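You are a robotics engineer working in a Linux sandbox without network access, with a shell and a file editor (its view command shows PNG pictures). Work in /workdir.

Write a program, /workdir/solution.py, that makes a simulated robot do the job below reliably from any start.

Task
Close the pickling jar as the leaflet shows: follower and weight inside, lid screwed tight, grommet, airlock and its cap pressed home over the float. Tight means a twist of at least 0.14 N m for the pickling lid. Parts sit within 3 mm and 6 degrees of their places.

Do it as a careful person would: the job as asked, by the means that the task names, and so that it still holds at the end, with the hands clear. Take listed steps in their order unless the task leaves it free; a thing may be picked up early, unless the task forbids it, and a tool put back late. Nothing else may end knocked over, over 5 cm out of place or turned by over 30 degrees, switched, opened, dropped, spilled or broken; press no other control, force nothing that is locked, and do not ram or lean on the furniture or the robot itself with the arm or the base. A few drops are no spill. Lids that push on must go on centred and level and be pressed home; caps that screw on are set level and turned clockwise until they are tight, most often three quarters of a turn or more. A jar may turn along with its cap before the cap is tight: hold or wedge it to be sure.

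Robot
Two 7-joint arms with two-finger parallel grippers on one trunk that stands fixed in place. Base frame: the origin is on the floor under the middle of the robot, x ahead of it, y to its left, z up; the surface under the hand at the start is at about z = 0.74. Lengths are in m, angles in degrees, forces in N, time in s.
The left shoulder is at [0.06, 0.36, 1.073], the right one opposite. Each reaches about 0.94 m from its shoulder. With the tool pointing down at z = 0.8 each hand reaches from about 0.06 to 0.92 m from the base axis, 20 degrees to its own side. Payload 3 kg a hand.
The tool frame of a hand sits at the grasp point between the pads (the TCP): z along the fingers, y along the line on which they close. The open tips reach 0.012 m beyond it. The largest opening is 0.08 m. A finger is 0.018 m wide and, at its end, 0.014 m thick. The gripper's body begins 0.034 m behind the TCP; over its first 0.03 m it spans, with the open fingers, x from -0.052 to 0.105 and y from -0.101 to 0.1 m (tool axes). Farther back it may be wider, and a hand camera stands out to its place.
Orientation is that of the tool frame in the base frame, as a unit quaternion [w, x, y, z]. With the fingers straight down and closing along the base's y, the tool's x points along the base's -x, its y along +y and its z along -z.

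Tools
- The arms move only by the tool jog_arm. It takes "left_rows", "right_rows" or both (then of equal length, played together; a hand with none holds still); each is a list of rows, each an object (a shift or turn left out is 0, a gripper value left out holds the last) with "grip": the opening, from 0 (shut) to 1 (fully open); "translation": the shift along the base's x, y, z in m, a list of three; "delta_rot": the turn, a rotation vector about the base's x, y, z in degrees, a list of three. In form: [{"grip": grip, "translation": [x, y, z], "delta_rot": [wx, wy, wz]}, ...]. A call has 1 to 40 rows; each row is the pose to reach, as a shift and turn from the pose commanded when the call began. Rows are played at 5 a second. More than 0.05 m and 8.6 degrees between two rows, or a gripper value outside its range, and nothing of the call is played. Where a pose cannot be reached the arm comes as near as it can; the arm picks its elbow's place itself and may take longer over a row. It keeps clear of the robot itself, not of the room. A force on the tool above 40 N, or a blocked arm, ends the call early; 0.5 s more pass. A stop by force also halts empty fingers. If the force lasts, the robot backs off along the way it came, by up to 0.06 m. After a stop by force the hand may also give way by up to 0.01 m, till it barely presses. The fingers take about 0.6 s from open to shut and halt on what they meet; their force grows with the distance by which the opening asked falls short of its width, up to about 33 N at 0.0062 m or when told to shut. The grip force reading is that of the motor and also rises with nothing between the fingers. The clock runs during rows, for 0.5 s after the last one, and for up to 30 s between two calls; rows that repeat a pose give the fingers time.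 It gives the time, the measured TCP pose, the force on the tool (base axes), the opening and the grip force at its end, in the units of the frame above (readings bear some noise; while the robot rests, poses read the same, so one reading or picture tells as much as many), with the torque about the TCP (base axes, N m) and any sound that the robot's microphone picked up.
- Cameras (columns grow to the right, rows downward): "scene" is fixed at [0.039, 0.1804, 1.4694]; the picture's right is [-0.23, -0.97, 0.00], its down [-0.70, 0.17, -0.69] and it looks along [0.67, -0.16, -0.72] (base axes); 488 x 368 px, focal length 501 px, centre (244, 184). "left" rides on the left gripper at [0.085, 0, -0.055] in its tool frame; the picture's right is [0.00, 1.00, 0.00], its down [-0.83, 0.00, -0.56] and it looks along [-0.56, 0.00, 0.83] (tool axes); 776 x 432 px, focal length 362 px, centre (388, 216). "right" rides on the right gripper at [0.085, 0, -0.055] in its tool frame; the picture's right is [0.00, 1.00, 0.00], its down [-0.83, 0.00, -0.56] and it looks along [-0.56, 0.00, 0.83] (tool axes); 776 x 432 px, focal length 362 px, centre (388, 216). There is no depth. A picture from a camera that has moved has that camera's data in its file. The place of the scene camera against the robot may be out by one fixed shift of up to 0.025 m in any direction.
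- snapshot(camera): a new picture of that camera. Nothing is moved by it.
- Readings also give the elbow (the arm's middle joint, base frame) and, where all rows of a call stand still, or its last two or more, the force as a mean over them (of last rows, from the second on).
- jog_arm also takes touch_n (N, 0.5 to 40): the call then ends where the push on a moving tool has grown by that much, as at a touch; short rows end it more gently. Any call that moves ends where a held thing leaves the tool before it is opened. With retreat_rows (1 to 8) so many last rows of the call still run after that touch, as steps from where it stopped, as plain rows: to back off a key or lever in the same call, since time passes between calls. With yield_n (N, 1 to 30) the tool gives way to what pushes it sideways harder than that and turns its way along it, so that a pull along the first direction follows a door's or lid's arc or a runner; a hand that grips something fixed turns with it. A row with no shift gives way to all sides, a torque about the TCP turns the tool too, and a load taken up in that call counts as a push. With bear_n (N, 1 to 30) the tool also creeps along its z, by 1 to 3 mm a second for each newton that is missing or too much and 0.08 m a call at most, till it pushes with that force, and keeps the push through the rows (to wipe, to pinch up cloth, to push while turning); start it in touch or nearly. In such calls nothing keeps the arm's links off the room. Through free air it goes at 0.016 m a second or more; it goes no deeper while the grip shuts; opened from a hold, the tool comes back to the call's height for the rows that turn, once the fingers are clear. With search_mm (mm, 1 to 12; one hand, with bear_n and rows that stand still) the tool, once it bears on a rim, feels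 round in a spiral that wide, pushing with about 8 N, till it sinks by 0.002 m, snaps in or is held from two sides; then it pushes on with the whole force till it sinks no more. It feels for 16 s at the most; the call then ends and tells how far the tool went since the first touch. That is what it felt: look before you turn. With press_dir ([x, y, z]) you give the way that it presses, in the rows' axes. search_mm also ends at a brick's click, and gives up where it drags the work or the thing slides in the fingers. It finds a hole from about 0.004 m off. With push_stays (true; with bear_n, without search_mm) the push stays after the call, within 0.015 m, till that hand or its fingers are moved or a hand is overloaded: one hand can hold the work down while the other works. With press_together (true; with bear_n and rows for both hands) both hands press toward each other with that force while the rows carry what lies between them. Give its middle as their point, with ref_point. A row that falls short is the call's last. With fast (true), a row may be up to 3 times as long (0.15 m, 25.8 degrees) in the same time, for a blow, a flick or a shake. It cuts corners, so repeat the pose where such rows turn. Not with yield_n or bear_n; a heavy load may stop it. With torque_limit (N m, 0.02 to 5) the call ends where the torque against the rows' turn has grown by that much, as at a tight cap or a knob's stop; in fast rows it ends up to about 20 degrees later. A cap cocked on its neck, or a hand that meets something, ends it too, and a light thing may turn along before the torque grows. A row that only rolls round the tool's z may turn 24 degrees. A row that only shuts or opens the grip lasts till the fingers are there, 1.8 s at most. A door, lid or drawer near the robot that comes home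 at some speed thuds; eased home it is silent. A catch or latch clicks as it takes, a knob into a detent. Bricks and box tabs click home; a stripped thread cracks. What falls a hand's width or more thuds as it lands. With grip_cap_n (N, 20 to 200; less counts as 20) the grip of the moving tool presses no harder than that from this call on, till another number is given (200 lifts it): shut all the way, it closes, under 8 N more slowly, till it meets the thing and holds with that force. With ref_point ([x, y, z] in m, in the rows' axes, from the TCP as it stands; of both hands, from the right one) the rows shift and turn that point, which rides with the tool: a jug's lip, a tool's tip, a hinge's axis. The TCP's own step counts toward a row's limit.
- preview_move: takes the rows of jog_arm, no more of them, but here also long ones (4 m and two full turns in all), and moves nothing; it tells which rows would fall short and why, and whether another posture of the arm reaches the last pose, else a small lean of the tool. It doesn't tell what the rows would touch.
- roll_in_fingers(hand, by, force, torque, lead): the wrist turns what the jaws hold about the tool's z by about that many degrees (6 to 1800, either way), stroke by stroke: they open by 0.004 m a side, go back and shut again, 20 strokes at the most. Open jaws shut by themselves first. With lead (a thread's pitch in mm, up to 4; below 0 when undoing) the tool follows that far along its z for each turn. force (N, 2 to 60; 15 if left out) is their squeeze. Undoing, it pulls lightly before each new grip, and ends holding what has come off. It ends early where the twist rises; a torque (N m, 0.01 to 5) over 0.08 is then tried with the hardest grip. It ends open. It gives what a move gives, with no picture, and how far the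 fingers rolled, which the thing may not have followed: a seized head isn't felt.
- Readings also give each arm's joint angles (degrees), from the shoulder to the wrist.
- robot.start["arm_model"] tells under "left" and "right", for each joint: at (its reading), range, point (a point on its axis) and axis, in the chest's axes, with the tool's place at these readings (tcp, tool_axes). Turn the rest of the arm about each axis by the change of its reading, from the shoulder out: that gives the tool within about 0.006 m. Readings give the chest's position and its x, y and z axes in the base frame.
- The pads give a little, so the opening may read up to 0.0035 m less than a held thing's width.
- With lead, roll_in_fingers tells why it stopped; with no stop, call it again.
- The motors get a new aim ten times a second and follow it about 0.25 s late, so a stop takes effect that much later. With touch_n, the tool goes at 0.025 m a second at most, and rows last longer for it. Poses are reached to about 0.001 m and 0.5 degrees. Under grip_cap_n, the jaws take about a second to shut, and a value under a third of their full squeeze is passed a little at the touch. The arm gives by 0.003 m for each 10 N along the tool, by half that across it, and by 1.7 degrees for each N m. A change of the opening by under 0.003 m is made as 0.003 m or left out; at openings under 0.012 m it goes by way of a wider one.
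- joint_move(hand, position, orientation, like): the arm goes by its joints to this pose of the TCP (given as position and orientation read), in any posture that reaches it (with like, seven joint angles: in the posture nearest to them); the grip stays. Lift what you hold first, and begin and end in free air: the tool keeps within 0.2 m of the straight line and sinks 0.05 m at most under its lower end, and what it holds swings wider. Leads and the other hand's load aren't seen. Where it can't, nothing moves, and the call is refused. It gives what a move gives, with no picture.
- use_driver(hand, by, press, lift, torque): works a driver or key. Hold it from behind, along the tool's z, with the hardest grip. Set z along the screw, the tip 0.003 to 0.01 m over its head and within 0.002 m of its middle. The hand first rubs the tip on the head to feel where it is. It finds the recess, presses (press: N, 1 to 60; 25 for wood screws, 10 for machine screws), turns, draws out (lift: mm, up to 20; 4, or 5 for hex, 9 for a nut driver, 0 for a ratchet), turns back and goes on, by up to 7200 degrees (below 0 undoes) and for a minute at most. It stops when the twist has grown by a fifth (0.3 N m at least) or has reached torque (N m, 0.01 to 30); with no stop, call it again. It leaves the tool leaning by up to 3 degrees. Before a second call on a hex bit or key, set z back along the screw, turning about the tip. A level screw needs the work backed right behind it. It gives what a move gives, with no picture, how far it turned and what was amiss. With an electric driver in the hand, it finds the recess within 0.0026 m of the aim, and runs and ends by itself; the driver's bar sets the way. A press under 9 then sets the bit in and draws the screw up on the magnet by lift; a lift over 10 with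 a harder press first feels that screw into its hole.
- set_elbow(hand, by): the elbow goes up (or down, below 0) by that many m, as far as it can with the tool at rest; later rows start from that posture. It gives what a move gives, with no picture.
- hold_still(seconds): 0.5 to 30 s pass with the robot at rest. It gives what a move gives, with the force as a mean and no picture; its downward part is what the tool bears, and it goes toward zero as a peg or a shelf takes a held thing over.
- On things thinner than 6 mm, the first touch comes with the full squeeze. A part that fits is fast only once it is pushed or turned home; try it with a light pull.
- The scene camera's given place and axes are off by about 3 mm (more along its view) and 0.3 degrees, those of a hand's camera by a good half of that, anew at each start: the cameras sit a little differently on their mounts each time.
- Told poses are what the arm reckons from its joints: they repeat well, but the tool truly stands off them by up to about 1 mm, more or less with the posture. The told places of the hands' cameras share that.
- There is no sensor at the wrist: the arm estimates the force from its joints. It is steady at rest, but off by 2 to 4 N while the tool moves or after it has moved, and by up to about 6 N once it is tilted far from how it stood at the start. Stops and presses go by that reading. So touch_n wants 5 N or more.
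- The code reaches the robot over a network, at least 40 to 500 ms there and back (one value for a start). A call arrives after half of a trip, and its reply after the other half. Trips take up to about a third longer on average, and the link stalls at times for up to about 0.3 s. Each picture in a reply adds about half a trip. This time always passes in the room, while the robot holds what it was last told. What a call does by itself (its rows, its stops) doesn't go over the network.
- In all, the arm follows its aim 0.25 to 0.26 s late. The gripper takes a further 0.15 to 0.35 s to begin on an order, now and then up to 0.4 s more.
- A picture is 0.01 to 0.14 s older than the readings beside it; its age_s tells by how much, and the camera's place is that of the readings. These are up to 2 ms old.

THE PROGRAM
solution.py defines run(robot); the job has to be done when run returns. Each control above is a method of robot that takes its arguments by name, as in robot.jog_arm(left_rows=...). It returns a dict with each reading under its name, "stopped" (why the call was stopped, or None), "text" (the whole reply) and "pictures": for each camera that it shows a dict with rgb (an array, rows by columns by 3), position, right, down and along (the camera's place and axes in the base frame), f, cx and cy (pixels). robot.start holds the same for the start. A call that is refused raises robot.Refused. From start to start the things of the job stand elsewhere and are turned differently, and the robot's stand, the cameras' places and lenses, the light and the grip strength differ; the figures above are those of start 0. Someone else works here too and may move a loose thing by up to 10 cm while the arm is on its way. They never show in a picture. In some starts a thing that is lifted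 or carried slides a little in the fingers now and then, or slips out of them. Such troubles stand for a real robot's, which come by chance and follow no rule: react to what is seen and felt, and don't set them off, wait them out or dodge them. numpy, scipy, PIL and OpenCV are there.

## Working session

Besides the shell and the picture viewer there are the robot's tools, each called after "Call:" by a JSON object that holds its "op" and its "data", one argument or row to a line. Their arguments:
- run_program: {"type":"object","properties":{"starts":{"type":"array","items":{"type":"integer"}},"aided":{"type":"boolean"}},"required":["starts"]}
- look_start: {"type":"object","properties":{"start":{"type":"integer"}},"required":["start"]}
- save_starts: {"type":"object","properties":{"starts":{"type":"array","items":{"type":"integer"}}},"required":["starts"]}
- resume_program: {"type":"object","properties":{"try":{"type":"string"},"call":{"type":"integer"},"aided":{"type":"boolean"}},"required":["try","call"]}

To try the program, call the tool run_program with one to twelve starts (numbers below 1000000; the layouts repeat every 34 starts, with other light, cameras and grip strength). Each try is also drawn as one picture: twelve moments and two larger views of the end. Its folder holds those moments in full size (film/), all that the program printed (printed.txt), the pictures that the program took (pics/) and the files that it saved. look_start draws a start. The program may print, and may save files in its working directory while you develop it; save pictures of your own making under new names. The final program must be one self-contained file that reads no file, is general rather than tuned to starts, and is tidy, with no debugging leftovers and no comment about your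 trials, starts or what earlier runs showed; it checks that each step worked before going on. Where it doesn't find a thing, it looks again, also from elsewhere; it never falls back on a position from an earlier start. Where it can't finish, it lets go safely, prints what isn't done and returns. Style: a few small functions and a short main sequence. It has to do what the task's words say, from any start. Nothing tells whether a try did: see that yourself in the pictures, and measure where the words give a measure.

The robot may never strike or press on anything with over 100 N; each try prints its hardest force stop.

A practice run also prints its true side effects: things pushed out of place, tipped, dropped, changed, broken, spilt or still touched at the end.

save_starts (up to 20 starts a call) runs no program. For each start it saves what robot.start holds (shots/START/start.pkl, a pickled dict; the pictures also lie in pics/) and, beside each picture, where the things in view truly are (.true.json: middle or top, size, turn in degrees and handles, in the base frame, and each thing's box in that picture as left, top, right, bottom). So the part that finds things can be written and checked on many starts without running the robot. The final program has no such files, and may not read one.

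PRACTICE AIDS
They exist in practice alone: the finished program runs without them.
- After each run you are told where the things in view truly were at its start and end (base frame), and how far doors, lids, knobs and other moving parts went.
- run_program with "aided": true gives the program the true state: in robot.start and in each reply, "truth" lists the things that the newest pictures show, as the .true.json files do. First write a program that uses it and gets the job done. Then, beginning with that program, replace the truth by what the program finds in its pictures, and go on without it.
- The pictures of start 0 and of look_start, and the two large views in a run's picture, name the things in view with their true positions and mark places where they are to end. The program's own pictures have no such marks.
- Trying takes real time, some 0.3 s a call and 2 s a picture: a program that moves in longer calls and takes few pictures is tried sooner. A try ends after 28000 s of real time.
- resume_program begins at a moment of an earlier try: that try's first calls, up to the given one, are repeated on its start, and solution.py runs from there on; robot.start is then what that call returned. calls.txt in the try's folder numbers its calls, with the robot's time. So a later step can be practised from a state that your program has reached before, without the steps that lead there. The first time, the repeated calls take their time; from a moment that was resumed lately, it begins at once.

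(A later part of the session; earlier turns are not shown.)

Call:
{"op": "run_program", "data": {
  "starts": [0,3,8,13,20,29,33,1,5,12,22,25],
  "aided": true
}}

```text
start 0: the program crashed; ended at 625 s after 335 calls; force stops 0; side effects: pj lid is still touched; picture: runs/037_start0/film.png
truly, at the start (base frame, m): pickling jar middle [0.406, 0.051, 0.81], turned 76.0 degrees; pickle follower middle [0.862, -0.045, 0.755], turned 150.0 degrees; pickling weight middle [0.674, -0.09, 0.749], turned 67.0 degrees; airlock float middle [0.612, -0.1, 0.755], turned 87.0 degrees; pickling lid middle [0.571, -0.025, 0.751], turned 78.0 degrees; rubber grommet middle [0.714, -0.03, 0.749], turned 114.0 degrees; airlock middle [0.456, -0.107, 0.777], turned 148.0 degrees; airlock cap middle [0.583, 0.069, 0.746], turned -121.0 degrees; pickling jar leaflet middle [0.636, -0.288, 0.873], turned -179.0 degrees; drying block middle [0.456, -0.107, 0.75], turned 148.0 degrees
truly, at the end (base frame, m): pickling jar middle [0.25, -0.419, 1.225], turned -55.0 degrees; pickle follower middle [0.249, -0.419, 1.278], turned 138.0 degrees; pickling weight middle [0.249, -0.419, 1.276], turned 45.0 degrees; airlock float middle [0.612, -0.1, 0.755], turned 87.0 degrees; pickling lid middle [0.249, -0.42, 1.299], turned 8.0 degrees; rubber grommet middle [0.714, -0.03, 0.749], turned 114.0 degrees; airlock middle [0.456, -0.107, 0.777], turned 148.0 degrees; airlock cap middle [0.618, 0.04, 0.746], turned 72.0 degrees
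Trouble with the follower: the cap slipped out of the fingers
Trouble with the lid: the jar is not where it was
Trouble with the lid: the jar is not to be seen
Trouble with the lid: the jar is not to be seen
Trouble with the lid: the jar is not to be seen
Trouble with the lid: the jar is not to be seen
Trouble with the lid: the jar is not to be seen
Traceback (most recent call last):
  File "solution.py", line 968, in run
    try: _run(_Robot(robot))
         ~~~~^^^^^^^^^^^^^^^
  File "solution.py", line 910, in run
    withdraw(bench)
    ~~~~~~~~^^^^^^^
  File "solution.py", line 943, in g
    try: r = f(*a, **k)
             ~^^^^^^^^^
  File "solution.py", line 899, in withdraw
    put_back(bench, arm)
    ~~~~~~~~^^^^^^^^^^^^
  File "solution.py", line 943, in g
    try: r = f(*a, **k)
             ~^^^^^^^^^
  File "solution.py", line 713, in put_back
    for foot in bench.places(name, origin):
                ~~~~~~~~~~~~^^^^^^^^^^^^^^
  File "solution.py", line 612, in <genexpr>
    return (resting(name, xy) for xy in cells if self.room(name, resting(name, xy)) > 2 * ROOM)
                                                 ~~~~~~~~~^^^^^^^^^^^^^^^^^^^^^^^^^
  File "solution.py", line 548, in room
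    gaps = [apart(foot, base) - radius for base, radius, _ in self.columns(name)]
                                                              ~~~~~~~~~~~~^^^^^^
  File "solution.py", line 542, in columns
    things += [(self.feet['jar'], 0.042, 0.1), (self.feet['jar'], 0.028, 0.14)]
                ~~~~~~~~~^^^^^^^
KeyError: 'jar'

start 3: the program crashed; ended at 575 s after 287 calls; force stops 0; side effects: pj lid is still touched; picture: runs/037_start3/film.png
truly, at the start (base frame, m): pickling jar middle [0.641, 0.03, 0.81], turned -138.0 degrees; pickle follower middle [0.494, 0.02, 0.755], turned -140.0 degrees; pickling weight middle [0.361, 0.055, 0.749], turned -77.0 degrees; airlock float middle [0.644, -0.061, 0.755], turned -52.0 degrees; pickling lid middle [0.842, 0.063, 0.751], turned -98.0 degrees; rubber grommet middle [0.699, 0.119, 0.749], turned 172.0 degrees; airlock middle [0.437, -0.088, 0.777], turned -176.0 degrees; airlock cap middle [0.344, -0.016, 0.746], turned 33.0 degrees; pickling jar leaflet middle [0.627, -0.297, 0.873], turned -175.0 degrees; drying block middle [0.437, -0.088, 0.75], turned -176.0 degrees
truly, at the end (base frame, m): pickling jar middle [0.445, 0.207, 1.071], turned -38.0 degrees; pickle follower middle [0.449, 0.202, 1.124], turned -174.0 degrees; pickling weight middle [0.449, 0.202, 1.121], turned -17.0 degrees; airlock float middle [0.644, -0.079, 0.755], turned -60.0 degrees; pickling lid middle [0.449, 0.202, 1.145], turned -134.0 degrees; rubber grommet middle [0.699, 0.119, 0.749], turned 172.0 degrees; airlock middle [0.437, -0.088, 0.777], turned -176.0 degrees; airlock cap middle [0.344, -0.016, 0.746], turned 33.0 degrees
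Trouble with the lid: the jar is not where it was
Trouble with the lid: the jar is not to be seen
Trouble with the lid: the jar is not to be seen
Trouble with the lid: the jar is not to be seen
Trouble with the lid: the jar is not to be seen
Trouble with the lid: the jar is not to be seen
Traceback (most recent call last):
  File "solution.py", line 968, in run
    try: _run(_Robot(robot))
         ~~~~^^^^^^^^^^^^^^^
  File "solution.py", line 910, in run
    withdraw(bench)
    ~~~~~~~~^^^^^^^
  File "solution.py", line 943, in g
    try: r = f(*a, **k)
             ~^^^^^^^^^
  File "solution.py", line 899, in withdraw
    put_back(bench, arm)
    ~~~~~~~~^^^^^^^^^^^^
  File "solution.py", line 943, in g
    try: r = f(*a, **k)
             ~^^^^^^^^^
  File "solution.py", line 713, in put_back
    for foot in bench.places(name, origin):
                ~~~~~~~~~~~~^^^^^^^^^^^^^^
  File "solution.py", line 612, in <genexpr>
    return (resting(name, xy) for xy in cells if self.room(name, resting(name, xy)) > 2 * ROOM)
                                                 ~~~~~~~~~^^^^^^^^^^^^^^^^^^^^^^^^^
  File "solution.py", line 548, in room
    gaps = [apart(foot, base) - radius for base, radius, _ in self.columns(name)]
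                                                              ~~~~~~~~~~~~^^^^^^
  File "solution.py", line 542, in columns
    things += [(self.feet['jar'], 0.042, 0.1), (self.feet['jar'], 0.028, 0.14)]
                ~~~~~~~~~^^^^^^^
KeyError: 'jar'

start 8: the program crashed; ended at 661 s after 359 calls; force stops 0; side effects: pj lid is still touched; picture: runs/037_start8/film.png
truly, at the start (base frame, m): pickling jar middle [0.826, -0.104, 0.81], turned -105.0 degrees; pickle follower middle [0.857, 0.088, 0.755], turned 171.0 degrees; pickling weight middle [0.504, 0.096, 0.749], turned 47.0 degrees; airlock float middle [0.638, 0.066, 0.755], turned 128.0 degrees; pickling lid middle [0.708, 0.017, 0.751], turned 109.0 degrees; rubber grommet middle [0.496, -0.147, 0.749], turned 24.0 degrees; airlock middle [0.581, -0.136, 0.777], turned -165.0 degrees; airlock cap middle [0.447, -0.054, 0.746], turned -24.0 degrees; pickling jar leaflet middle [0.678, -0.318, 0.873], turned -171.0 degrees; drying block middle [0.581, -0.136, 0.75], turned -165.0 degrees
truly, at the end (base frame, m): pickling jar middle [0.249, -0.42, 1.22], turned 156.0 degrees; pickle follower middle [0.249, -0.418, 1.273], turned 128.0 degrees; pickling weight middle [0.249, -0.418, 1.271], turned -25.0 degrees; airlock float middle [0.62, 0.075, 0.755], turned -158.0 degrees; pickling lid middle [0.249, -0.42, 1.294], turned 104.0 degrees; rubber grommet middle [0.496, -0.147, 0.749], turned 24.0 degrees; airlock middle [0.581, -0.136, 0.777], turned -165.0 degrees; airlock cap middle [0.447, -0.054, 0.746], turned -24.0 degrees
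Trouble with the follower: the jar slipped out of the fingers
Trouble with the weight: the weight slipped out of the fingers
Trouble with the lid: the jar is not where it was
Trouble with the lid: the jar is not to be seen
Trouble with the lid: the jar is not to be seen
Trouble with the lid: the jar is not to be seen
Trouble with the lid: the jar is not to be seen
Trouble with the lid: the jar is not to be seen
Traceback (most recent call last):
  File "solution.py", line 968, in run
    try: _run(_Robot(robot))
         ~~~~^^^^^^^^^^^^^^^
  File "solution.py", line 910, in run
    withdraw(bench)
    ~~~~~~~~^^^^^^^
  File "solution.py", line 943, in g
    try: r = f(*a, **k)
             ~^^^^^^^^^
  File "solution.py", line 899, in withdraw
    put_back(bench, arm)
    ~~~~~~~~^^^^^^^^^^^^
  File "solution.py", line 943, in g
    try: r = f(*a, **k)
             ~^^^^^^^^^
  File "solution.py", line 713, in put_back
    for foot in bench.places(name, origin):
                ~~~~~~~~~~~~^^^^^^^^^^^^^^
  File "solution.py", line 612, in <genexpr>
    return (resting(name, xy) for xy in cells if self.room(name, resting(name, xy)) > 2 * ROOM)
                                                 ~~~~~~~~~^^^^^^^^^^^^^^^^^^^^^^^^^
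  File "solution.py", line 548, in room
    gaps = [apart(foot, base) - radius for base, radius, _ in self.columns(name)]
                                                              ~~~~~~~~~~~~^^^^^^
  File "solution.py", line 542, in columns
    things += [(self.feet['jar'], 0.042, 0.1), (self.feet['jar'], 0.028, 0.14)]
                ~~~~~~~~~^^^^^^^
KeyError: 'jar'

start 13: the program crashed; ended at 624 s after 308 calls; force stops 0; side effects: pj lid is still touched; picture: runs/037_start13/film.png
truly, at the start (base frame, m): pickling jar middle [0.691, -0.145, 0.81], turned -97.0 degrees; pickle follower middle [0.868, -0.045, 0.755], turned 84.0 degrees; pickling weight middle [0.791, -0.147, 0.749], turned 123.0 degrees; airlock float middle [0.767, -0.246, 0.755], turned -153.0 degrees; pickling lid middle [0.536, -0.059, 0.751], turned 26.0 degrees; rubber grommet middle [0.718, -0.03, 0.749], turned -92.0 degrees; airlock middle [0.551, -0.174, 0.777], turned 158.0 degrees; airlock cap middle [0.498, 0.044, 0.746], turned -30.0 degrees; pickling jar leaflet middle [0.747, -0.421, 0.873], turned -167.0 degrees; drying block middle [0.551, -0.174, 0.75], turned 158.0 degrees
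truly, at the end (base frame, m): pickling jar middle [0.251, -0.419, 1.223], turned 164.0 degrees; pickle follower middle [0.249, -0.42, 1.276], turned -17.0 degrees; pickling weight middle [0.248, -0.42, 1.273], turned 145.0 degrees; airlock float middle [0.631, -0.323, 0.755], turned -149.0 degrees; pickling lid middle [0.25, -0.42, 1.296], turned -32.0 degrees; rubber grommet middle [0.718, -0.03, 0.749], turned -92.0 degrees; airlock middle [0.551, -0.174, 0.777], turned 158.0 degrees; airlock cap middle [0.498, 0.044, 0.746], turned -30.0 degrees
Trouble with the lid: the jar is not where it was
Trouble with the lid: the jar is not to be seen
Trouble with the lid: the jar is not to be seen
Trouble with the lid: the jar is not to be seen
Trouble with the lid: the jar is not to be seen
Trouble with the lid: the jar is not to be seen
Traceback (most recent call last):
  File "solution.py", line 968, in run
    try: _run(_Robot(robot))
         ~~~~^^^^^^^^^^^^^^^
  File "solution.py", line 910, in run
    withdraw(bench)
    ~~~~~~~~^^^^^^^
  File "solution.py", line 943, in g
    try: r = f(*a, **k)
             ~^^^^^^^^^
  File "solution.py", line 899, in withdraw
    put_back(bench, arm)
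    ~~~~~~~~^^^^^^^^^^^^
  File "solution.py", line 943, in g
    try: r = f(*a, **k)
             ~^^^^^^^^^
  File "solution.py", line 713, in put_back
    for foot in bench.places(name, origin):
                ~~~~~~~~~~~~^^^^^^^^^^^^^^
  File "solution.py", line 612, in <genexpr>
    return (resting(name, xy) for xy in cells if self.room(name, resting(name, xy)) > 2 * ROOM)
                                                 ~~~~~~~~~^^^^^^^^^^^^^^^^^^^^^^^^^
  File "solution.py", line 548, in room
    gaps = [apart(foot, base) - radius for base, radius, _ in self.columns(name)]
                                                              ~~~~~~~~~~~~^^^^^^
  File "solution.py", line 542, in columns
    things += [(self.feet['jar'], 0.042, 0.1), (self.feet['jar'], 0.028, 0.14)]
                ~~~~~~~~~^^^^^^^
KeyError: 'jar'

start 20: the program crashed; ended at 652 s after 393 calls; force stops 0; side effects: pj lid is still touched; picture: runs/037_start20/film.png
truly, at the start (base frame, m): pickling jar middle [0.628, 0.055, 0.81], turned 70.0 degrees; pickle follower middle [0.532, 0.19, 0.755], turned -88.0 degrees; pickling weight middle [0.865, 0.048, 0.749], turned -87.0 degrees; airlock float middle [0.544, -0.033, 0.755], turned -136.0 degrees; pickling lid middle [0.765, 0.025, 0.751], turned -145.0 degrees; rubber grommet middle [0.461, 0.204, 0.749], turned -21.0 degrees; airlock middle [0.489, 0.065, 0.777], turned 151.0 degrees; airlock cap middle [0.4, 0.044, 0.746], turned -128.0 degrees; pickling jar leaflet middle [0.603, -0.27, 0.873], turned 178.0 degrees; drying block middle [0.489, 0.065, 0.75], turned 151.0 degrees
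truly, at the end (base frame, m): pickling jar middle [0.452, 0.2, 1.073], turned 165.0 degrees; pickle follower middle [0.449, 0.2, 1.126], turned -127.0 degrees; pickling weight middle [0.449, 0.199, 1.124], turned 68.0 degrees; airlock float middle [0.526, -0.035, 0.755], turned -137.0 degrees; pickling lid middle [0.45, 0.201, 1.147], turned -147.0 degrees; rubber grommet middle [0.461, 0.204, 0.749], turned -21.0 degrees; airlock middle [0.489, 0.065, 0.777], turned 151.0 degrees; airlock cap middle [0.4, 0.044, 0.746], turned -128.0 degrees; drying block middle [0.489, 0.065, 0.75], turned 151.0 degrees
Trouble with the follower: the jar is not where it was
Trouble with the lid: the jar is not where it was
Trouble with the lid: the jar is not to be seen
Trouble with the lid: the jar is not to be seen
Trouble with the lid: the jar is not to be seen
Trouble with the lid: the jar is not to be seen
Trouble with the lid: the jar is not to be seen
Traceback (most recent call last):
  File "solution.py", line 968, in run
    try: _run(_Robot(robot))
         ~~~~^^^^^^^^^^^^^^^
  File "solution.py", line 910, in run
    withdraw(bench)
    ~~~~~~~~^^^^^^^
  File "solution.py", line 943, in g
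    try: r = f(*a, **k)
             ~^^^^^^^^^
  File "solution.py", line 899, in withdraw
    put_back(bench, arm)
    ~~~~~~~~^^^^^^^^^^^^
  File "solution.py", line 943, in g
    try: r = f(*a, **k)
             ~^^^^^^^^^
  File "solution.py", line 713, in put_back
    for foot in bench.places(name, origin):
                ~~~~~~~~~~~~^^^^^^^^^^^^^^
  File "solution.py", line 612, in <genexpr>
    return (resting(name, xy) for xy in cells if self.room(name, resting(name, xy)) > 2 * ROOM)
                                                 ~~~~~~~~~^^^^^^^^^^^^^^^^^^^^^^^^^
  File "solution.py", line 548, in room
    gaps = [apart(foot, base) - radius for base, radius, _ in self.columns(name)]
                                                              ~~~~~~~~~~~~^^^^^^
  File "solution.py", line 542, in columns
    things += [(self.feet['jar'], 0.042, 0.1), (self.feet['jar'], 0.028, 0.14)]
                ~~~~~~~~~^^^^^^^
KeyError: 'jar'

start 29: the program crashed; ended at 830 s after 383 calls; force stops 0; side effects: pj lid is still touched; picture: runs/037_start29/film.png
truly, at the start (base frame, m): pickling jar middle [0.697, -0.116, 0.81], turned 16.0 degrees; pickle follower middle [0.846, -0.026, 0.755], turned 112.0 degrees; pickling weight middle [0.633, -0.006, 0.749], turned -172.0 degrees; airlock float middle [0.691, -0.235, 0.755], turned -178.0 degrees; pickling lid middle [0.744, 0.039, 0.751], turned 34.0 degrees; rubber grommet middle [0.791, -0.164, 0.749], turned -97.0 degrees; airlock middle [0.52, -0.04, 0.777], turned 169.0 degrees; airlock cap middle [0.59, 0.081, 0.746], turned 60.0 degrees; pickling jar leaflet middle [0.644, -0.38, 0.873], turned -175.0 degrees; drying block middle [0.52, -0.04, 0.75], turned 169.0 degrees
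truly, at the end (base frame, m): pickling jar middle [0.448, 0.201, 1.073], turned 122.0 degrees; pickle follower middle [0.45, 0.2, 1.126], turned -57.0 degrees; pickling weight middle [0.45, 0.199, 1.124], turned 96.0 degrees; airlock float middle [0.674, -0.216, 0.755], turned 67.0 degrees; pickling lid middle [0.449, 0.2, 1.147], turned -39.0 degrees; rubber grommet middle [0.791, -0.164, 0.749], turned -97.0 degrees; airlock middle [0.52, -0.04, 0.777], turned 169.0 degrees; airlock cap middle [0.59, 0.081, 0.746], turned 60.0 degrees
Trouble with the lid: the lid does not go in
Trouble with the lid: the jar is not where it was
Trouble with the lid: the jar is not to be seen
Trouble with the lid: the jar is not to be seen
Trouble with the lid: the jar is not to be seen
Trouble with the lid: the jar is not to be seen
Traceback (most recent call last):
  File "solution.py", line 968, in run
    try: _run(_Robot(robot))
         ~~~~^^^^^^^^^^^^^^^
  File "solution.py", line 910, in run
    withdraw(bench)
    ~~~~~~~~^^^^^^^
  File "solution.py", line 943, in g
    try: r = f(*a, **k)
             ~^^^^^^^^^
  File "solution.py", line 899, in withdraw
    put_back(bench, arm)
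    ~~~~~~~~^^^^^^^^^^^^
  File "solution.py", line 943, in g
    try: r = f(*a, **k)
             ~^^^^^^^^^
  File "solution.py", line 713, in put_back
    for foot in bench.places(name, origin):
                ~~~~~~~~~~~~^^^^^^^^^^^^^^
  File "solution.py", line 612, in <genexpr>
    return (resting(name, xy) for xy in cells if self.room(name, resting(name, xy)) > 2 * ROOM)
                                                 ~~~~~~~~~^^^^^^^^^^^^^^^^^^^^^^^^^
  File "solution.py", line 548, in room
    gaps = [apart(foot, base) - radius for base, radius, _ in self.columns(name)]
                                                              ~~~~~~~~~~~~^^^^^^
  File "solution.py", line 542, in columns
    things += [(self.feet['jar'], 0.042, 0.1), (self.feet['jar'], 0.028, 0.14)]
                ~~~~~~~~~^^^^^^^
KeyError: 'jar'

start 33: the program crashed; ended at 650 s after 290 calls; force stops 0; side effects: pj lid is still touched; picture: runs/037_start33/film.png
truly, at the start (base frame, m): pickling jar middle [0.674, -0.008, 0.81], turned 49.0 degrees; pickle follower middle [0.613, 0.132, 0.755], turned -29.0 degrees; pickling weight middle [0.809, -0.036, 0.749], turned 35.0 degrees; airlock float middle [0.471, 0.138, 0.755], turned -55.0 degrees; pickling lid middle [0.52, 0.072, 0.751], turned -170.0 degrees; rubber grommet middle [0.756, -0.113, 0.749], turned -58.0 degrees; airlock middle [0.43, -0.081, 0.777], turned -151.0 degrees; airlock cap middle [0.342, -0.086, 0.746], turned 13.0 degrees; pickling jar leaflet middle [0.607, -0.258, 0.873], turned -179.0 degrees; drying block middle [0.43, -0.081, 0.75], turned -151.0 degrees
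truly, at the end (base frame, m): pickling jar middle [0.448, 0.203, 1.072], turned 151.0 degrees; pickle follower middle [0.449, 0.201, 1.125], turned 124.0 degrees; pickling weight middle [0.448, 0.201, 1.123], turned -5.0 degrees; airlock float middle [0.471, 0.138, 0.755], turned -55.0 degrees; pickling lid middle [0.448, 0.201, 1.146], turned -162.0 degrees; rubber grommet middle [0.767, -0.109, 0.749], turned -36.0 degrees; airlock middle [0.43, -0.081, 0.777], turned -151.0 degrees; airlock cap middle [0.342, -0.086, 0.746], turned 13.0 degrees
Trouble with the lid: the jar is not where it was
Trouble with the lid: the jar is not to be seen
Trouble with the lid: the jar is not to be seen
Trouble with the lid: the jar is not to be seen
Trouble with the lid: the jar is not to be seen
Trouble with the lid: the jar is not to be seen
Traceback (most recent call last):
  File "solution.py", line 968, in run
    try: _run(_Robot(robot))
         ~~~~^^^^^^^^^^^^^^^
  File "solution.py", line 910, in run
    withdraw(bench)
    ~~~~~~~~^^^^^^^
  File "solution.py", line 943, in g
    try: r = f(*a, **k)
             ~^^^^^^^^^
  File "solution.py", line 899, in withdraw
    put_back(bench, arm)
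    ~~~~~~~~^^^^^^^^^^^^
  File "solution.py", line 943, in g
    try: r = f(*a, **k)
             ~^^^^^^^^^
  File "solution.py", line 713, in put_back
    for foot in bench.places(name, origin):
                ~~~~~~~~~~~~^^^^^^^^^^^^^^
  File "solution.py", line 612, in <genexpr>
    return (resting(name, xy) for xy in cells if self.room(name, resting(name, xy)) > 2 * ROOM)
                                                 ~~~~~~~~~^^^^^^^^^^^^^^^^^^^^^^^^^
  File "solution.py", line 548, in room
    gaps = [apart(foot, base) - radius for base, radius, _ in self.columns(name)]
                                                              ~~~~~~~~~~~~^^^^^^
  File "solution.py", line 542, in columns
    things += [(self.feet['jar'], 0.042, 0.1), (self.feet['jar'], 0.028, 0.14)]
                ~~~~~~~~~^^^^^^^
KeyError: 'jar'

start 1: the program crashed; ended at 509 s after 280 calls; force stops 0; side effects: pj lid is still touched; picture: runs/037_start1/film.png
truly, at the start (base frame, m): pickling jar middle [0.626, -0.103, 0.81], turned 179.0 degrees; pickle follower middle [0.692, 0.026, 0.755], turned -126.0 degrees; pickling weight middle [0.761, -0.144, 0.749], turned -145.0 degrees; airlock float middle [0.536, 0.013, 0.755], turned 77.0 degrees; pickling lid middle [0.79, 0.02, 0.751], turned -125.0 degrees; rubber grommet middle [0.48, -0.019, 0.749], turned 6.0 degrees; airlock middle [0.484, -0.136, 0.777], turned -176.0 degrees; airlock cap middle [0.393, -0.058, 0.746], turned 66.0 degrees; pickling jar leaflet middle [0.645, -0.384, 0.873], turned -173.0 degrees; drying block middle [0.484, -0.136, 0.75], turned -176.0 degrees
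truly, at the end (base frame, m): pickling jar middle [0.248, -0.419, 1.223], turned 70.0 degrees; pickle follower middle [0.249, -0.422, 1.276], turned 74.0 degrees; pickling weight middle [0.248, -0.422, 1.274], turned -164.0 degrees; airlock float middle [0.536, 0.013, 0.755], turned 77.0 degrees; pickling lid middle [0.25, -0.42, 1.297], turned -103.0 degrees; rubber grommet middle [0.48, -0.019, 0.749], turned 6.0 degrees; airlock middle [0.484, -0.136, 0.777], turned -176.0 degrees; airlock cap middle [0.393, -0.058, 0.746], turned 66.0 degrees
Trouble with the lid: the jar is not where it was
Trouble with the lid: the jar is not to be seen
Trouble with the lid: the jar is not to be seen
Trouble with the lid: the jar is not to be seen
Trouble with the lid: the jar is not to be seen
Trouble with the lid: the jar is not to be seen
Traceback (most recent call last):
  File "solution.py", line 968, in run
    try: _run(_Robot(robot))
         ~~~~^^^^^^^^^^^^^^^
  File "solution.py", line 910, in run
    withdraw(bench)
    ~~~~~~~~^^^^^^^
  File "solution.py", line 943, in g
    try: r = f(*a, **k)
             ~^^^^^^^^^
  File "solution.py", line 899, in withdraw
    put_back(bench, arm)
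    ~~~~~~~~^^^^^^^^^^^^
  File "solution.py", line 943, in g
    try: r = f(*a, **k)
             ~^^^^^^^^^
  File "solution.py", line 713, in put_back
    for foot in bench.places(name, origin):
                ~~~~~~~~~~~~^^^^^^^^^^^^^^
  File "solution.py", line 612, in <genexpr>
    return (resting(name, xy) for xy in cells if self.room(name, resting(name, xy)) > 2 * ROOM)
                                                 ~~~~~~~~~^^^^^^^^^^^^^^^^^^^^^^^^^
  File "solution.py", line 548, in room
    gaps = [apart(foot, base) - radius for base, radius, _ in self.columns(name)]
                                                              ~~~~~~~~~~~~^^^^^^
  File "solution.py", line 542, in columns
    things += [(self.feet['jar'], 0.042, 0.1), (self.feet['jar'], 0.028, 0.14)]
                ~~~~~~~~~^^^^^^^
KeyError: 'jar'

start 5: the program crashed; ended at 487 s after 279 calls; force stops 0; side effects: pj lid is still touched; picture: runs/037_start5/film.png
truly, at the start (base frame, m): pickling jar middle [0.555, -0.202, 0.81], turned -120.0 degrees; pickle follower middle [0.482, -0.065, 0.755], turned -101.0 degrees; pickling weight middle [0.725, -0.183, 0.749], turned -85.0 degrees; airlock float middle [0.542, -0.023, 0.755], turned -121.0 degrees; pickling lid middle [0.379, 0.049, 0.751], turned 121.0 degrees; rubber grommet middle [0.61, -0.095, 0.749], turned -141.0 degrees; airlock middle [0.432, -0.183, 0.777], turned 156.0 degrees; airlock cap middle [0.299, -0.122, 0.746], turned 63.0 degrees; pickling jar leaflet middle [0.513, -0.435, 0.873], turned -178.0 degrees; drying block middle [0.432, -0.183, 0.75], turned 156.0 degrees
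truly, at the end (base frame, m): pickling jar middle [0.252, -0.421, 1.224], turned 148.0 degrees; pickle follower middle [0.25, -0.419, 1.277], turned 158.0 degrees; pickling weight middle [0.249, -0.419, 1.275], turned -112.0 degrees; airlock float middle [0.542, -0.023, 0.755], turned -121.0 degrees; pickling lid middle [0.25, -0.42, 1.298], turned 76.0 degrees; rubber grommet middle [0.61, -0.095, 0.749], turned -141.0 degrees; airlock middle [0.432, -0.183, 0.777], turned 156.0 degrees; airlock cap middle [0.299, -0.122, 0.746], turned 63.0 degrees
Trouble with the follower: the follower is not where it was
Trouble with the lid: the jar is not where it was
Trouble with the lid: the jar is not to be seen
Trouble with the lid: the jar is not to be seen
Trouble with the lid: the jar is not to be seen
Trouble with the lid: the jar is not to be seen
Trouble with the lid: the jar is not to be seen
Traceback (most recent call last):
  File "solution.py", line 968, in run
    try: _run(_Robot(robot))
         ~~~~^^^^^^^^^^^^^^^
  File "solution.py", line 910, in run
    withdraw(bench)
    ~~~~~~~~^^^^^^^
  File "solution.py", line 943, in g
    try: r = f(*a, **k)
             ~^^^^^^^^^
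  File "solution.py", line 899, in withdraw
    put_back(bench, arm)
    ~~~~~~~~^^^^^^^^^^^^
  File "solution.py", line 943, in g
    try: r = f(*a, **k)
             ~^^^^^^^^^
  File "solution.py", line 713, in put_back
    for foot in bench.places(name, origin):
                ~~~~~~~~~~~~^^^^^^^^^^^^^^
  File "solution.py", line 612, in <genexpr>
    return (resting(name, xy) for xy in cells if self.room(name, resting(name, xy)) > 2 * ROOM)
                                                 ~~~~~~~~~^^^^^^^^^^^^^^^^^^^^^^^^^
  File "solution.py", line 548, in room
    gaps = [apart(foot, base) - radius for base, radius, _ in self.columns(name)]
                                                              ~~~~~~~~~~~~^^^^^^
  File "solution.py", line 542, in columns
    things += [(self.feet['jar'], 0.042, 0.1), (self.feet['jar'], 0.028, 0.14)]
                ~~~~~~~~~^^^^^^^
KeyError: 'jar'

start 12: the program crashed; ended at 537 s after 256 calls; force stops 0; side effects: pj lid is still touched; picture: runs/037_start12/film.png
truly, at the start (base frame, m): pickling jar middle [0.576, 0.038, 0.81], turned -23.0 degrees; pickle follower middle [0.794, 0.122, 0.755], turned 36.0 degrees; pickling weight middle [0.696, 0.145, 0.749], turned -87.0 degrees; airlock float middle [0.394, 0.039, 0.755], turned -43.0 degrees; pickling lid middle [0.735, -0.082, 0.751], turned -18.0 degrees; rubber grommet middle [0.406, -0.111, 0.749], turned -19.0 degrees; airlock middle [0.407, -0.043, 0.777], turned -169.0 degrees; airlock cap middle [0.522, 0.193, 0.746], turned 36.0 degrees; pickling jar leaflet middle [0.649, -0.271, 0.873], turned -171.0 degrees; drying block middle [0.407, -0.043, 0.75], turned -169.0 degrees
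truly, at the end (base frame, m): pickling jar middle [0.249, -0.42, 1.224], turned -146.0 degrees; pickle follower middle [0.251, -0.421, 1.277], turned 172.0 degrees; pickling weight middle [0.251, -0.422, 1.275], turned 34.0 degrees; airlock float middle [0.394, 0.039, 0.755], turned -43.0 degrees; pickling lid middle [0.25, -0.42, 1.298], turned -77.0 degrees; rubber grommet middle [0.406, -0.111, 0.749], turned -19.0 degrees; airlock middle [0.407, -0.043, 0.777], turned -169.0 degrees; airlock cap middle [0.522, 0.193, 0.746], turned 36.0 degrees
Trouble with the lid: the jar is not where it was
Trouble with the lid: the jar is not to be seen
Trouble with the lid: the jar is not to be seen
Trouble with the lid: the jar is not to be seen
Trouble with the lid: the jar is not to be seen
Trouble with the lid: the jar is not to be seen
Traceback (most recent call last):
  File "solution.py", line 968, in run
    try: _run(_Robot(robot))
         ~~~~^^^^^^^^^^^^^^^
  File "solution.py", line 910, in run
    withdraw(bench)
    ~~~~~~~~^^^^^^^
  File "solution.py", line 943, in g
    try: r = f(*a, **k)
             ~^^^^^^^^^
  File "solution.py", line 899, in withdraw
    put_back(bench, arm)
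    ~~~~~~~~^^^^^^^^^^^^
  File "solution.py", line 943, in g
    try: r = f(*a, **k)
             ~^^^^^^^^^
  File "solution.py", line 713, in put_back
    for foot in bench.places(name, origin):
                ~~~~~~~~~~~~^^^^^^^^^^^^^^
  File "solution.py", line 612, in <genexpr>
    return (resting(name, xy) for xy in cells if self.room(name, resting(name, xy)) > 2 * ROOM)
                                                 ~~~~~~~~~^^^^^^^^^^^^^^^^^^^^^^^^^
  File "solution.py", line 548, in room
    gaps = [apart(foot, base) - radius for base, radius, _ in self.columns(name)]
                                                              ~~~~~~~~~~~~^^^^^^
  File "solution.py", line 542, in columns
    things += [(self.feet['jar'], 0.042, 0.1), (self.feet['jar'], 0.028, 0.14)]
                ~~~~~~~~~^^^^^^^
KeyError: 'jar'

start 22: the program crashed; ended at 562 s after 286 calls; force stops 0; side effects: pj lid is still touched; picture: runs/037_start22/film.png
truly, at the start (base frame, m): pickling jar middle [0.723, 0.019, 0.81], turned 42.0 degrees; pickle follower middle [0.832, 0.237, 0.755], turned 69.0 degrees; pickling weight middle [0.583, 0.19, 0.749], turned -170.0 degrees; airlock float middle [0.672, 0.118, 0.755], turned 42.0 degrees; pickling lid middle [0.846, 0.145, 0.751], turned -71.0 degrees; rubber grommet middle [0.702, 0.198, 0.749], turned -153.0 degrees; airlock middle [0.599, 0.081, 0.777], turned 177.0 degrees; airlock cap middle [0.51, 0.065, 0.746], turned 52.0 degrees; pickling jar leaflet middle [0.681, -0.213, 0.873], turned -162.0 degrees; drying block middle [0.599, 0.081, 0.75], turned 177.0 degrees
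truly, at the end (base frame, m): pickling jar middle [0.45, 0.2, 1.072], turned 128.0 degrees; pickle follower middle [0.449, 0.202, 1.125], turned 41.0 degrees; pickling weight middle [0.449, 0.202, 1.123], turned -158.0 degrees; airlock float middle [0.672, 0.118, 0.755], turned 42.0 degrees; pickling lid middle [0.45, 0.201, 1.146], turned -154.0 degrees; rubber grommet middle [0.702, 0.198, 0.749], turned -153.0 degrees; airlock middle [0.599, 0.081, 0.777], turned 177.0 degrees; airlock cap middle [0.51, 0.065, 0.746], turned 52.0 degrees; drying block middle [0.599, 0.081, 0.75], turned 177.0 degrees
Trouble with the follower: the follower is not where it was
Trouble with the lid: the jar is not where it was
Trouble with the lid: the jar is not to be seen
Trouble with the lid: the jar is not to be seen
Trouble with the lid: the jar is not to be seen
Trouble with the lid: the jar is not to be seen
Trouble with the lid: the jar is not to be seen
Traceback (most recent call last):
  File "solution.py", line 968, in run
    try: _run(_Robot(robot))
         ~~~~^^^^^^^^^^^^^^^
  File "solution.py", line 910, in run
    withdraw(bench)
    ~~~~~~~~^^^^^^^
  File "solution.py", line 943, in g
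    try: r = f(*a, **k)
             ~^^^^^^^^^
  File "solution.py", line 899, in withdraw
    put_back(bench, arm)
    ~~~~~~~~^^^^^^^^^^^^
  File "solution.py", line 943, in g
    try: r = f(*a, **k)
             ~^^^^^^^^^
  File "solution.py", line 713, in put_back
    for foot in bench.places(name, origin):
                ~~~~~~~~~~~~^^^^^^^^^^^^^^
  File "solution.py", line 612, in <genexpr>
    return (resting(name, xy) for xy in cells if self.room(name, resting(name, xy)) > 2 * ROOM)
                                                 ~~~~~~~~~^^^^^^^^^^^^^^^^^^^^^^^^^
  File "solution.py", line 548, in room
    gaps = [apart(foot, base) - radius for base, radius, _ in self.columns(name)]
                                                              ~~~~~~~~~~~~^^^^^^
  File "solution.py", line 542, in columns
    things += [(self.feet['jar'], 0.042, 0.1), (self.feet['jar'], 0.028, 0.14)]
                ~~~~~~~~~^^^^^^^
KeyError: 'jar'

start 25: the program crashed; ended at 652 s after 290 calls; force stops 0; side effects: pj lid is still touched; picture: runs/037_start25/film.png
truly, at the start (base frame, m): pickling jar middle [0.495, 0.165, 0.81], turned 79.0 degrees; pickle follower middle [0.788, -0.051, 0.755], turned 116.0 degrees; pickling weight middle [0.681, -0.051, 0.749], turned -176.0 degrees; airlock float middle [0.576, 0.109, 0.755], turned -15.0 degrees; pickling lid middle [0.786, 0.122, 0.751], turned 121.0 degrees; rubber grommet middle [0.449, 0.024, 0.749], turned 89.0 degrees; airlock middle [0.475, -0.047, 0.777], turned -177.0 degrees; airlock cap middle [0.57, -0.006, 0.746], turned 116.0 degrees; pickling jar leaflet middle [0.613, -0.235, 0.873], turned 178.0 degrees; drying block middle [0.475, -0.047, 0.75], turned -177.0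 degrees
truly, at the end (base frame, m): pickling jar middle [0.453, 0.201, 1.07], turned 159.0 degrees; pickle follower middle [0.45, 0.202, 1.122], turned -46.0 degrees; pickling weight middle [0.451, 0.202, 1.12], turned 2.0 degrees; airlock float middle [0.568, 0.086, 0.755], turned -14.0 degrees; pickling lid middle [0.448, 0.202, 1.143], turned 103.0 degrees; rubber grommet middle [0.449, 0.024, 0.749], turned 89.0 degrees; airlock middle [0.475, -0.047, 0.777], turned -177.0 degrees; airlock cap middle [0.57, -0.006, 0.746], turned 116.0 degrees
Trouble with the lid: the jar is not where it was
Trouble with the lid: the jar is not to be seen
Trouble with the lid: the jar is not to be seen
Trouble with the lid: the jar is not to be seen
Trouble with the lid: the jar is not to be seen
Trouble with the lid: the jar is not to be seen
Traceback (most recent call last):
  File "solution.py", line 968, in run
    try: _run(_Robot(robot))
         ~~~~^^^^^^^^^^^^^^^
  File "solution.py", line 910, in run
    withdraw(bench)
    ~~~~~~~~^^^^^^^
  File "solution.py", line 943, in g
    try: r = f(*a, **k)
             ~^^^^^^^^^
  File "solution.py", line 899, in withdraw
    put_back(bench, arm)
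    ~~~~~~~~^^^^^^^^^^^^
  File "solution.py", line 943, in g
    try: r = f(*a, **k)
             ~^^^^^^^^^
  File "solution.py", line 713, in put_back
    for foot in bench.places(name, origin):
                ~~~~~~~~~~~~^^^^^^^^^^^^^^
  File "solution.py", line 612, in <genexpr>
    return (resting(name, xy) for xy in cells if self.room(name, resting(name, xy)) > 2 * ROOM)
                                                 ~~~~~~~~~^^^^^^^^^^^^^^^^^^^^^^^^^
  File "solution.py", line 548, in room
    gaps = [apart(foot, base) - radius for base, radius, _ in self.columns(name)]
                                                              ~~~~~~~~~~~~^^^^^^
  File "solution.py", line 542, in columns
    things += [(self.feet['jar'], 0.042, 0.1), (self.feet['jar'], 0.028, 0.14)]
                ~~~~~~~~~^^^^^^^
KeyError: 'jar'
```

```bash
cd /workdir; awk '/>> install lid/{f=1} /TROUBLE/{if(f){print; exit}} f' runs/037_start1/log.txt | sed -E 's/ E \[.*J \[[^]]*\]//' | cut -c1-230 | tail -n 26; for r in runs/037_*; do echo "$r: $(grep -h '^!!' $r/log.txt | head -3 | cut -c12-70 | tr '\n' ';')"; done
```

```text
#138 274.6 r [0.748, -0.0181, 0.7584] yaw -0.8 tilt 0.0,0.0 F [1.3, 0.0, -0.2] Tz 0.17 w 0.08 g 0.1 {'touch_n': 7}
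#139 275.4 r [0.7484, -0.0191, 0.7553] yaw -0.8 tilt 0.0,0.0 F [0.3, 0.1, 0.7] Tz 0.03 w 0.08 g 0.1 {'touch_n': 7}
#140 277.4 r [0.7484, -0.0191, 0.7553] yaw -0.8 tilt 0.0,0.0 F [0.3, 0.1, 0.7] Tz 0.04 w 0.0605 g 28.0 {'grip_cap_n': 200}
#141 278.4 r [0.7484, -0.0191, 0.7703] yaw -0.8 tilt 0.1,-0.0 F [0.9, -0.6, 0.4] Tz 0.14 w 0.0605 g 27.9 
>> line_up lid
#142 280.8 r [0.7479, -0.0188, 1.0297] yaw -0.8 tilt 0.1,-0.1 F [0.4, -1.8, 0.4] Tz 0.1 w 0.0605 g 27.8 
#143 284.5 r [0.6147, -0.0798, 1.0304] yaw 114.2 tilt 0.0,0.3 F [1.3, -1.0, 1.2] Tz 0.06 w 0.0605 g 28.2 
#144 288.8 r [0.6147, -0.0786, 0.9368] yaw 114.8 tilt -0.1,-0.2 F [0.2, -2.4, 0.9] Tz 0.14 w 0.0605 g 27.6 {'touch_n': 15}
#146 snap 
     match jar x1 s12 [ 0.6252 -0.1023  0.74  ] d [ 0.2 -0.   0. ] lean 0.0 clar 1.10 col 0.18 | truth err [-0.8  0.7  0. ] tilt 0
     match lid x1 s6 [ 0.6151 -0.0792  0.9222] d [-0.4 -0.8  0.8] lean -0.2 clar 1.01 col 0.72 | truth err [-0.9  0.7  0.3] tilt 0
     match jar x1 s4 [ 0.6252 -0.1023  0.74  ] d [0. 0. 0.] lean 0.0 clar 1.10 col 0.18 | truth err [-0.8  0.7  0. ] tilt 0
>> feel_in
#147 293.6 r [0.6254, -0.1024, 0.9097] yaw 114.7 tilt 0.0,0.3 F [-0.3, -0.7, 1.0] Tz 0.08 w 0.0605 g 28.2 {'touch_n': 7}
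#148 294.6 r [0.6243, -0.1012, 0.9033] yaw 114.8 tilt 0.4,-0.2 F [0.9, -0.2, 1.7] Tz 0.11 w 0.0605 g 27.6 {'touch_n': 7}
#149 295.4 r [0.6245, -0.1012, 0.9005] yaw 114.7 tilt 0.5,0.2 F [1.2, -0.5, 1.5] Tz 0.11 w 0.0605 g 28.2 {'touch_n': 7}
#150 296.2 r [0.6251, -0.102, 0.8971] yaw 115.3 tilt -0.1,-0.2 F [1.0, -1.2, 0.9] Tz 0.06 w 0.0605 g 28.2 {'touch_n': 7}
#151 298.0 r [0.6248, -0.1023, 0.8882] yaw 114.9 tilt -0.1,0.1 F [0.1, -1.4, 0.9] Tz 0.09 w 0.0605 g 28.0 {'touch_n': 6} stopped in row 6 (right hand): the force on the tool changed by as much as was asked; the commanded pose now 
#152 315.2 r [0.6256, -0.1011, 0.8883] yaw 115.2 tilt 0.2,0.5 F [-4.9, -2.9, 10.5] Tz 0.07 w 0.0602 g 27.6 {'bear_n': 8, 'search_mm': 3} the right tool went since the first touch: [0.0007, 0.0014, 0.0001]
#153 316.6 r [0.6266, -0.1007, 0.9139] yaw 116.0 tilt -0.0,-0.5 F [1.3, -0.5, -7.8] Tz 0.06 w 0.0602 g 27.5 
>> line_up lid
#154 317.4 r [0.6258, -0.101, 0.9371] yaw 116.1 tilt 0.1,0.1 F [1.3, -1.3, -7.4] Tz 0.12 w 0.0602 g 27.0 
#155 318.1 r [0.6154, -0.0792, 0.937] yaw 114.3 tilt 0.1,0.1 F [1.2, -2.2, -7.5] Tz 0.04 w 0.0602 g 27.4 
#157 snap 
     match jar x1 s12 [ 0.6242 -0.1003  0.74  ] d [-1.  2.  0.] lean 0.0 clar 0.23 col 0.08 | truth err [  8.2 -20.3 -49. ] tilt 0
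!! TROUBLE line_up the jar is not where it was
runs/037_start0: set_down the cap slipped out of the fingers;line_up the jar is not where it was;recover the jar is not to be seen;
runs/037_start1: line_up the jar is not where it was;recover the jar is not to be seen;recover the jar is not to be seen;
runs/037_start12: line_up the jar is not where it was;recover the jar is not to be seen;recover the jar is not to be seen;
runs/037_start13: line_up the jar is not where it was;recover the jar is not to be seen;recover the jar is not to be seen;
runs/037_start20: take the jar is not where it was;line_up the jar is not where it was;recover the jar is not to be seen;
runs/037_start22: take the follower is not where it was;line_up the jar is not where it was;recover the jar is not to be seen;
runs/037_start25: line_up the jar is not where it was;recover the jar is not to be seen;recover the jar is not to be seen;
runs/037_start29: put_on the lid does not go in;line_up the jar is not where it was;recover the jar is not to be seen;
runs/037_start3: line_up the jar is not where it was;recover the jar is not to be seen;recover the jar is not to be seen;
runs/037_start33: line_up the jar is not where it was;recover the jar is not to be seen;recover the jar is not to be seen;
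runs/037_start5: take the follower is not where it was;line_up the jar is not where it was;recover the jar is not to be seen;
runs/037_start8: set_down the jar slipped out of the fingers;line_up the weight slipped out of the fingers;line_up the jar is not where it was;
```

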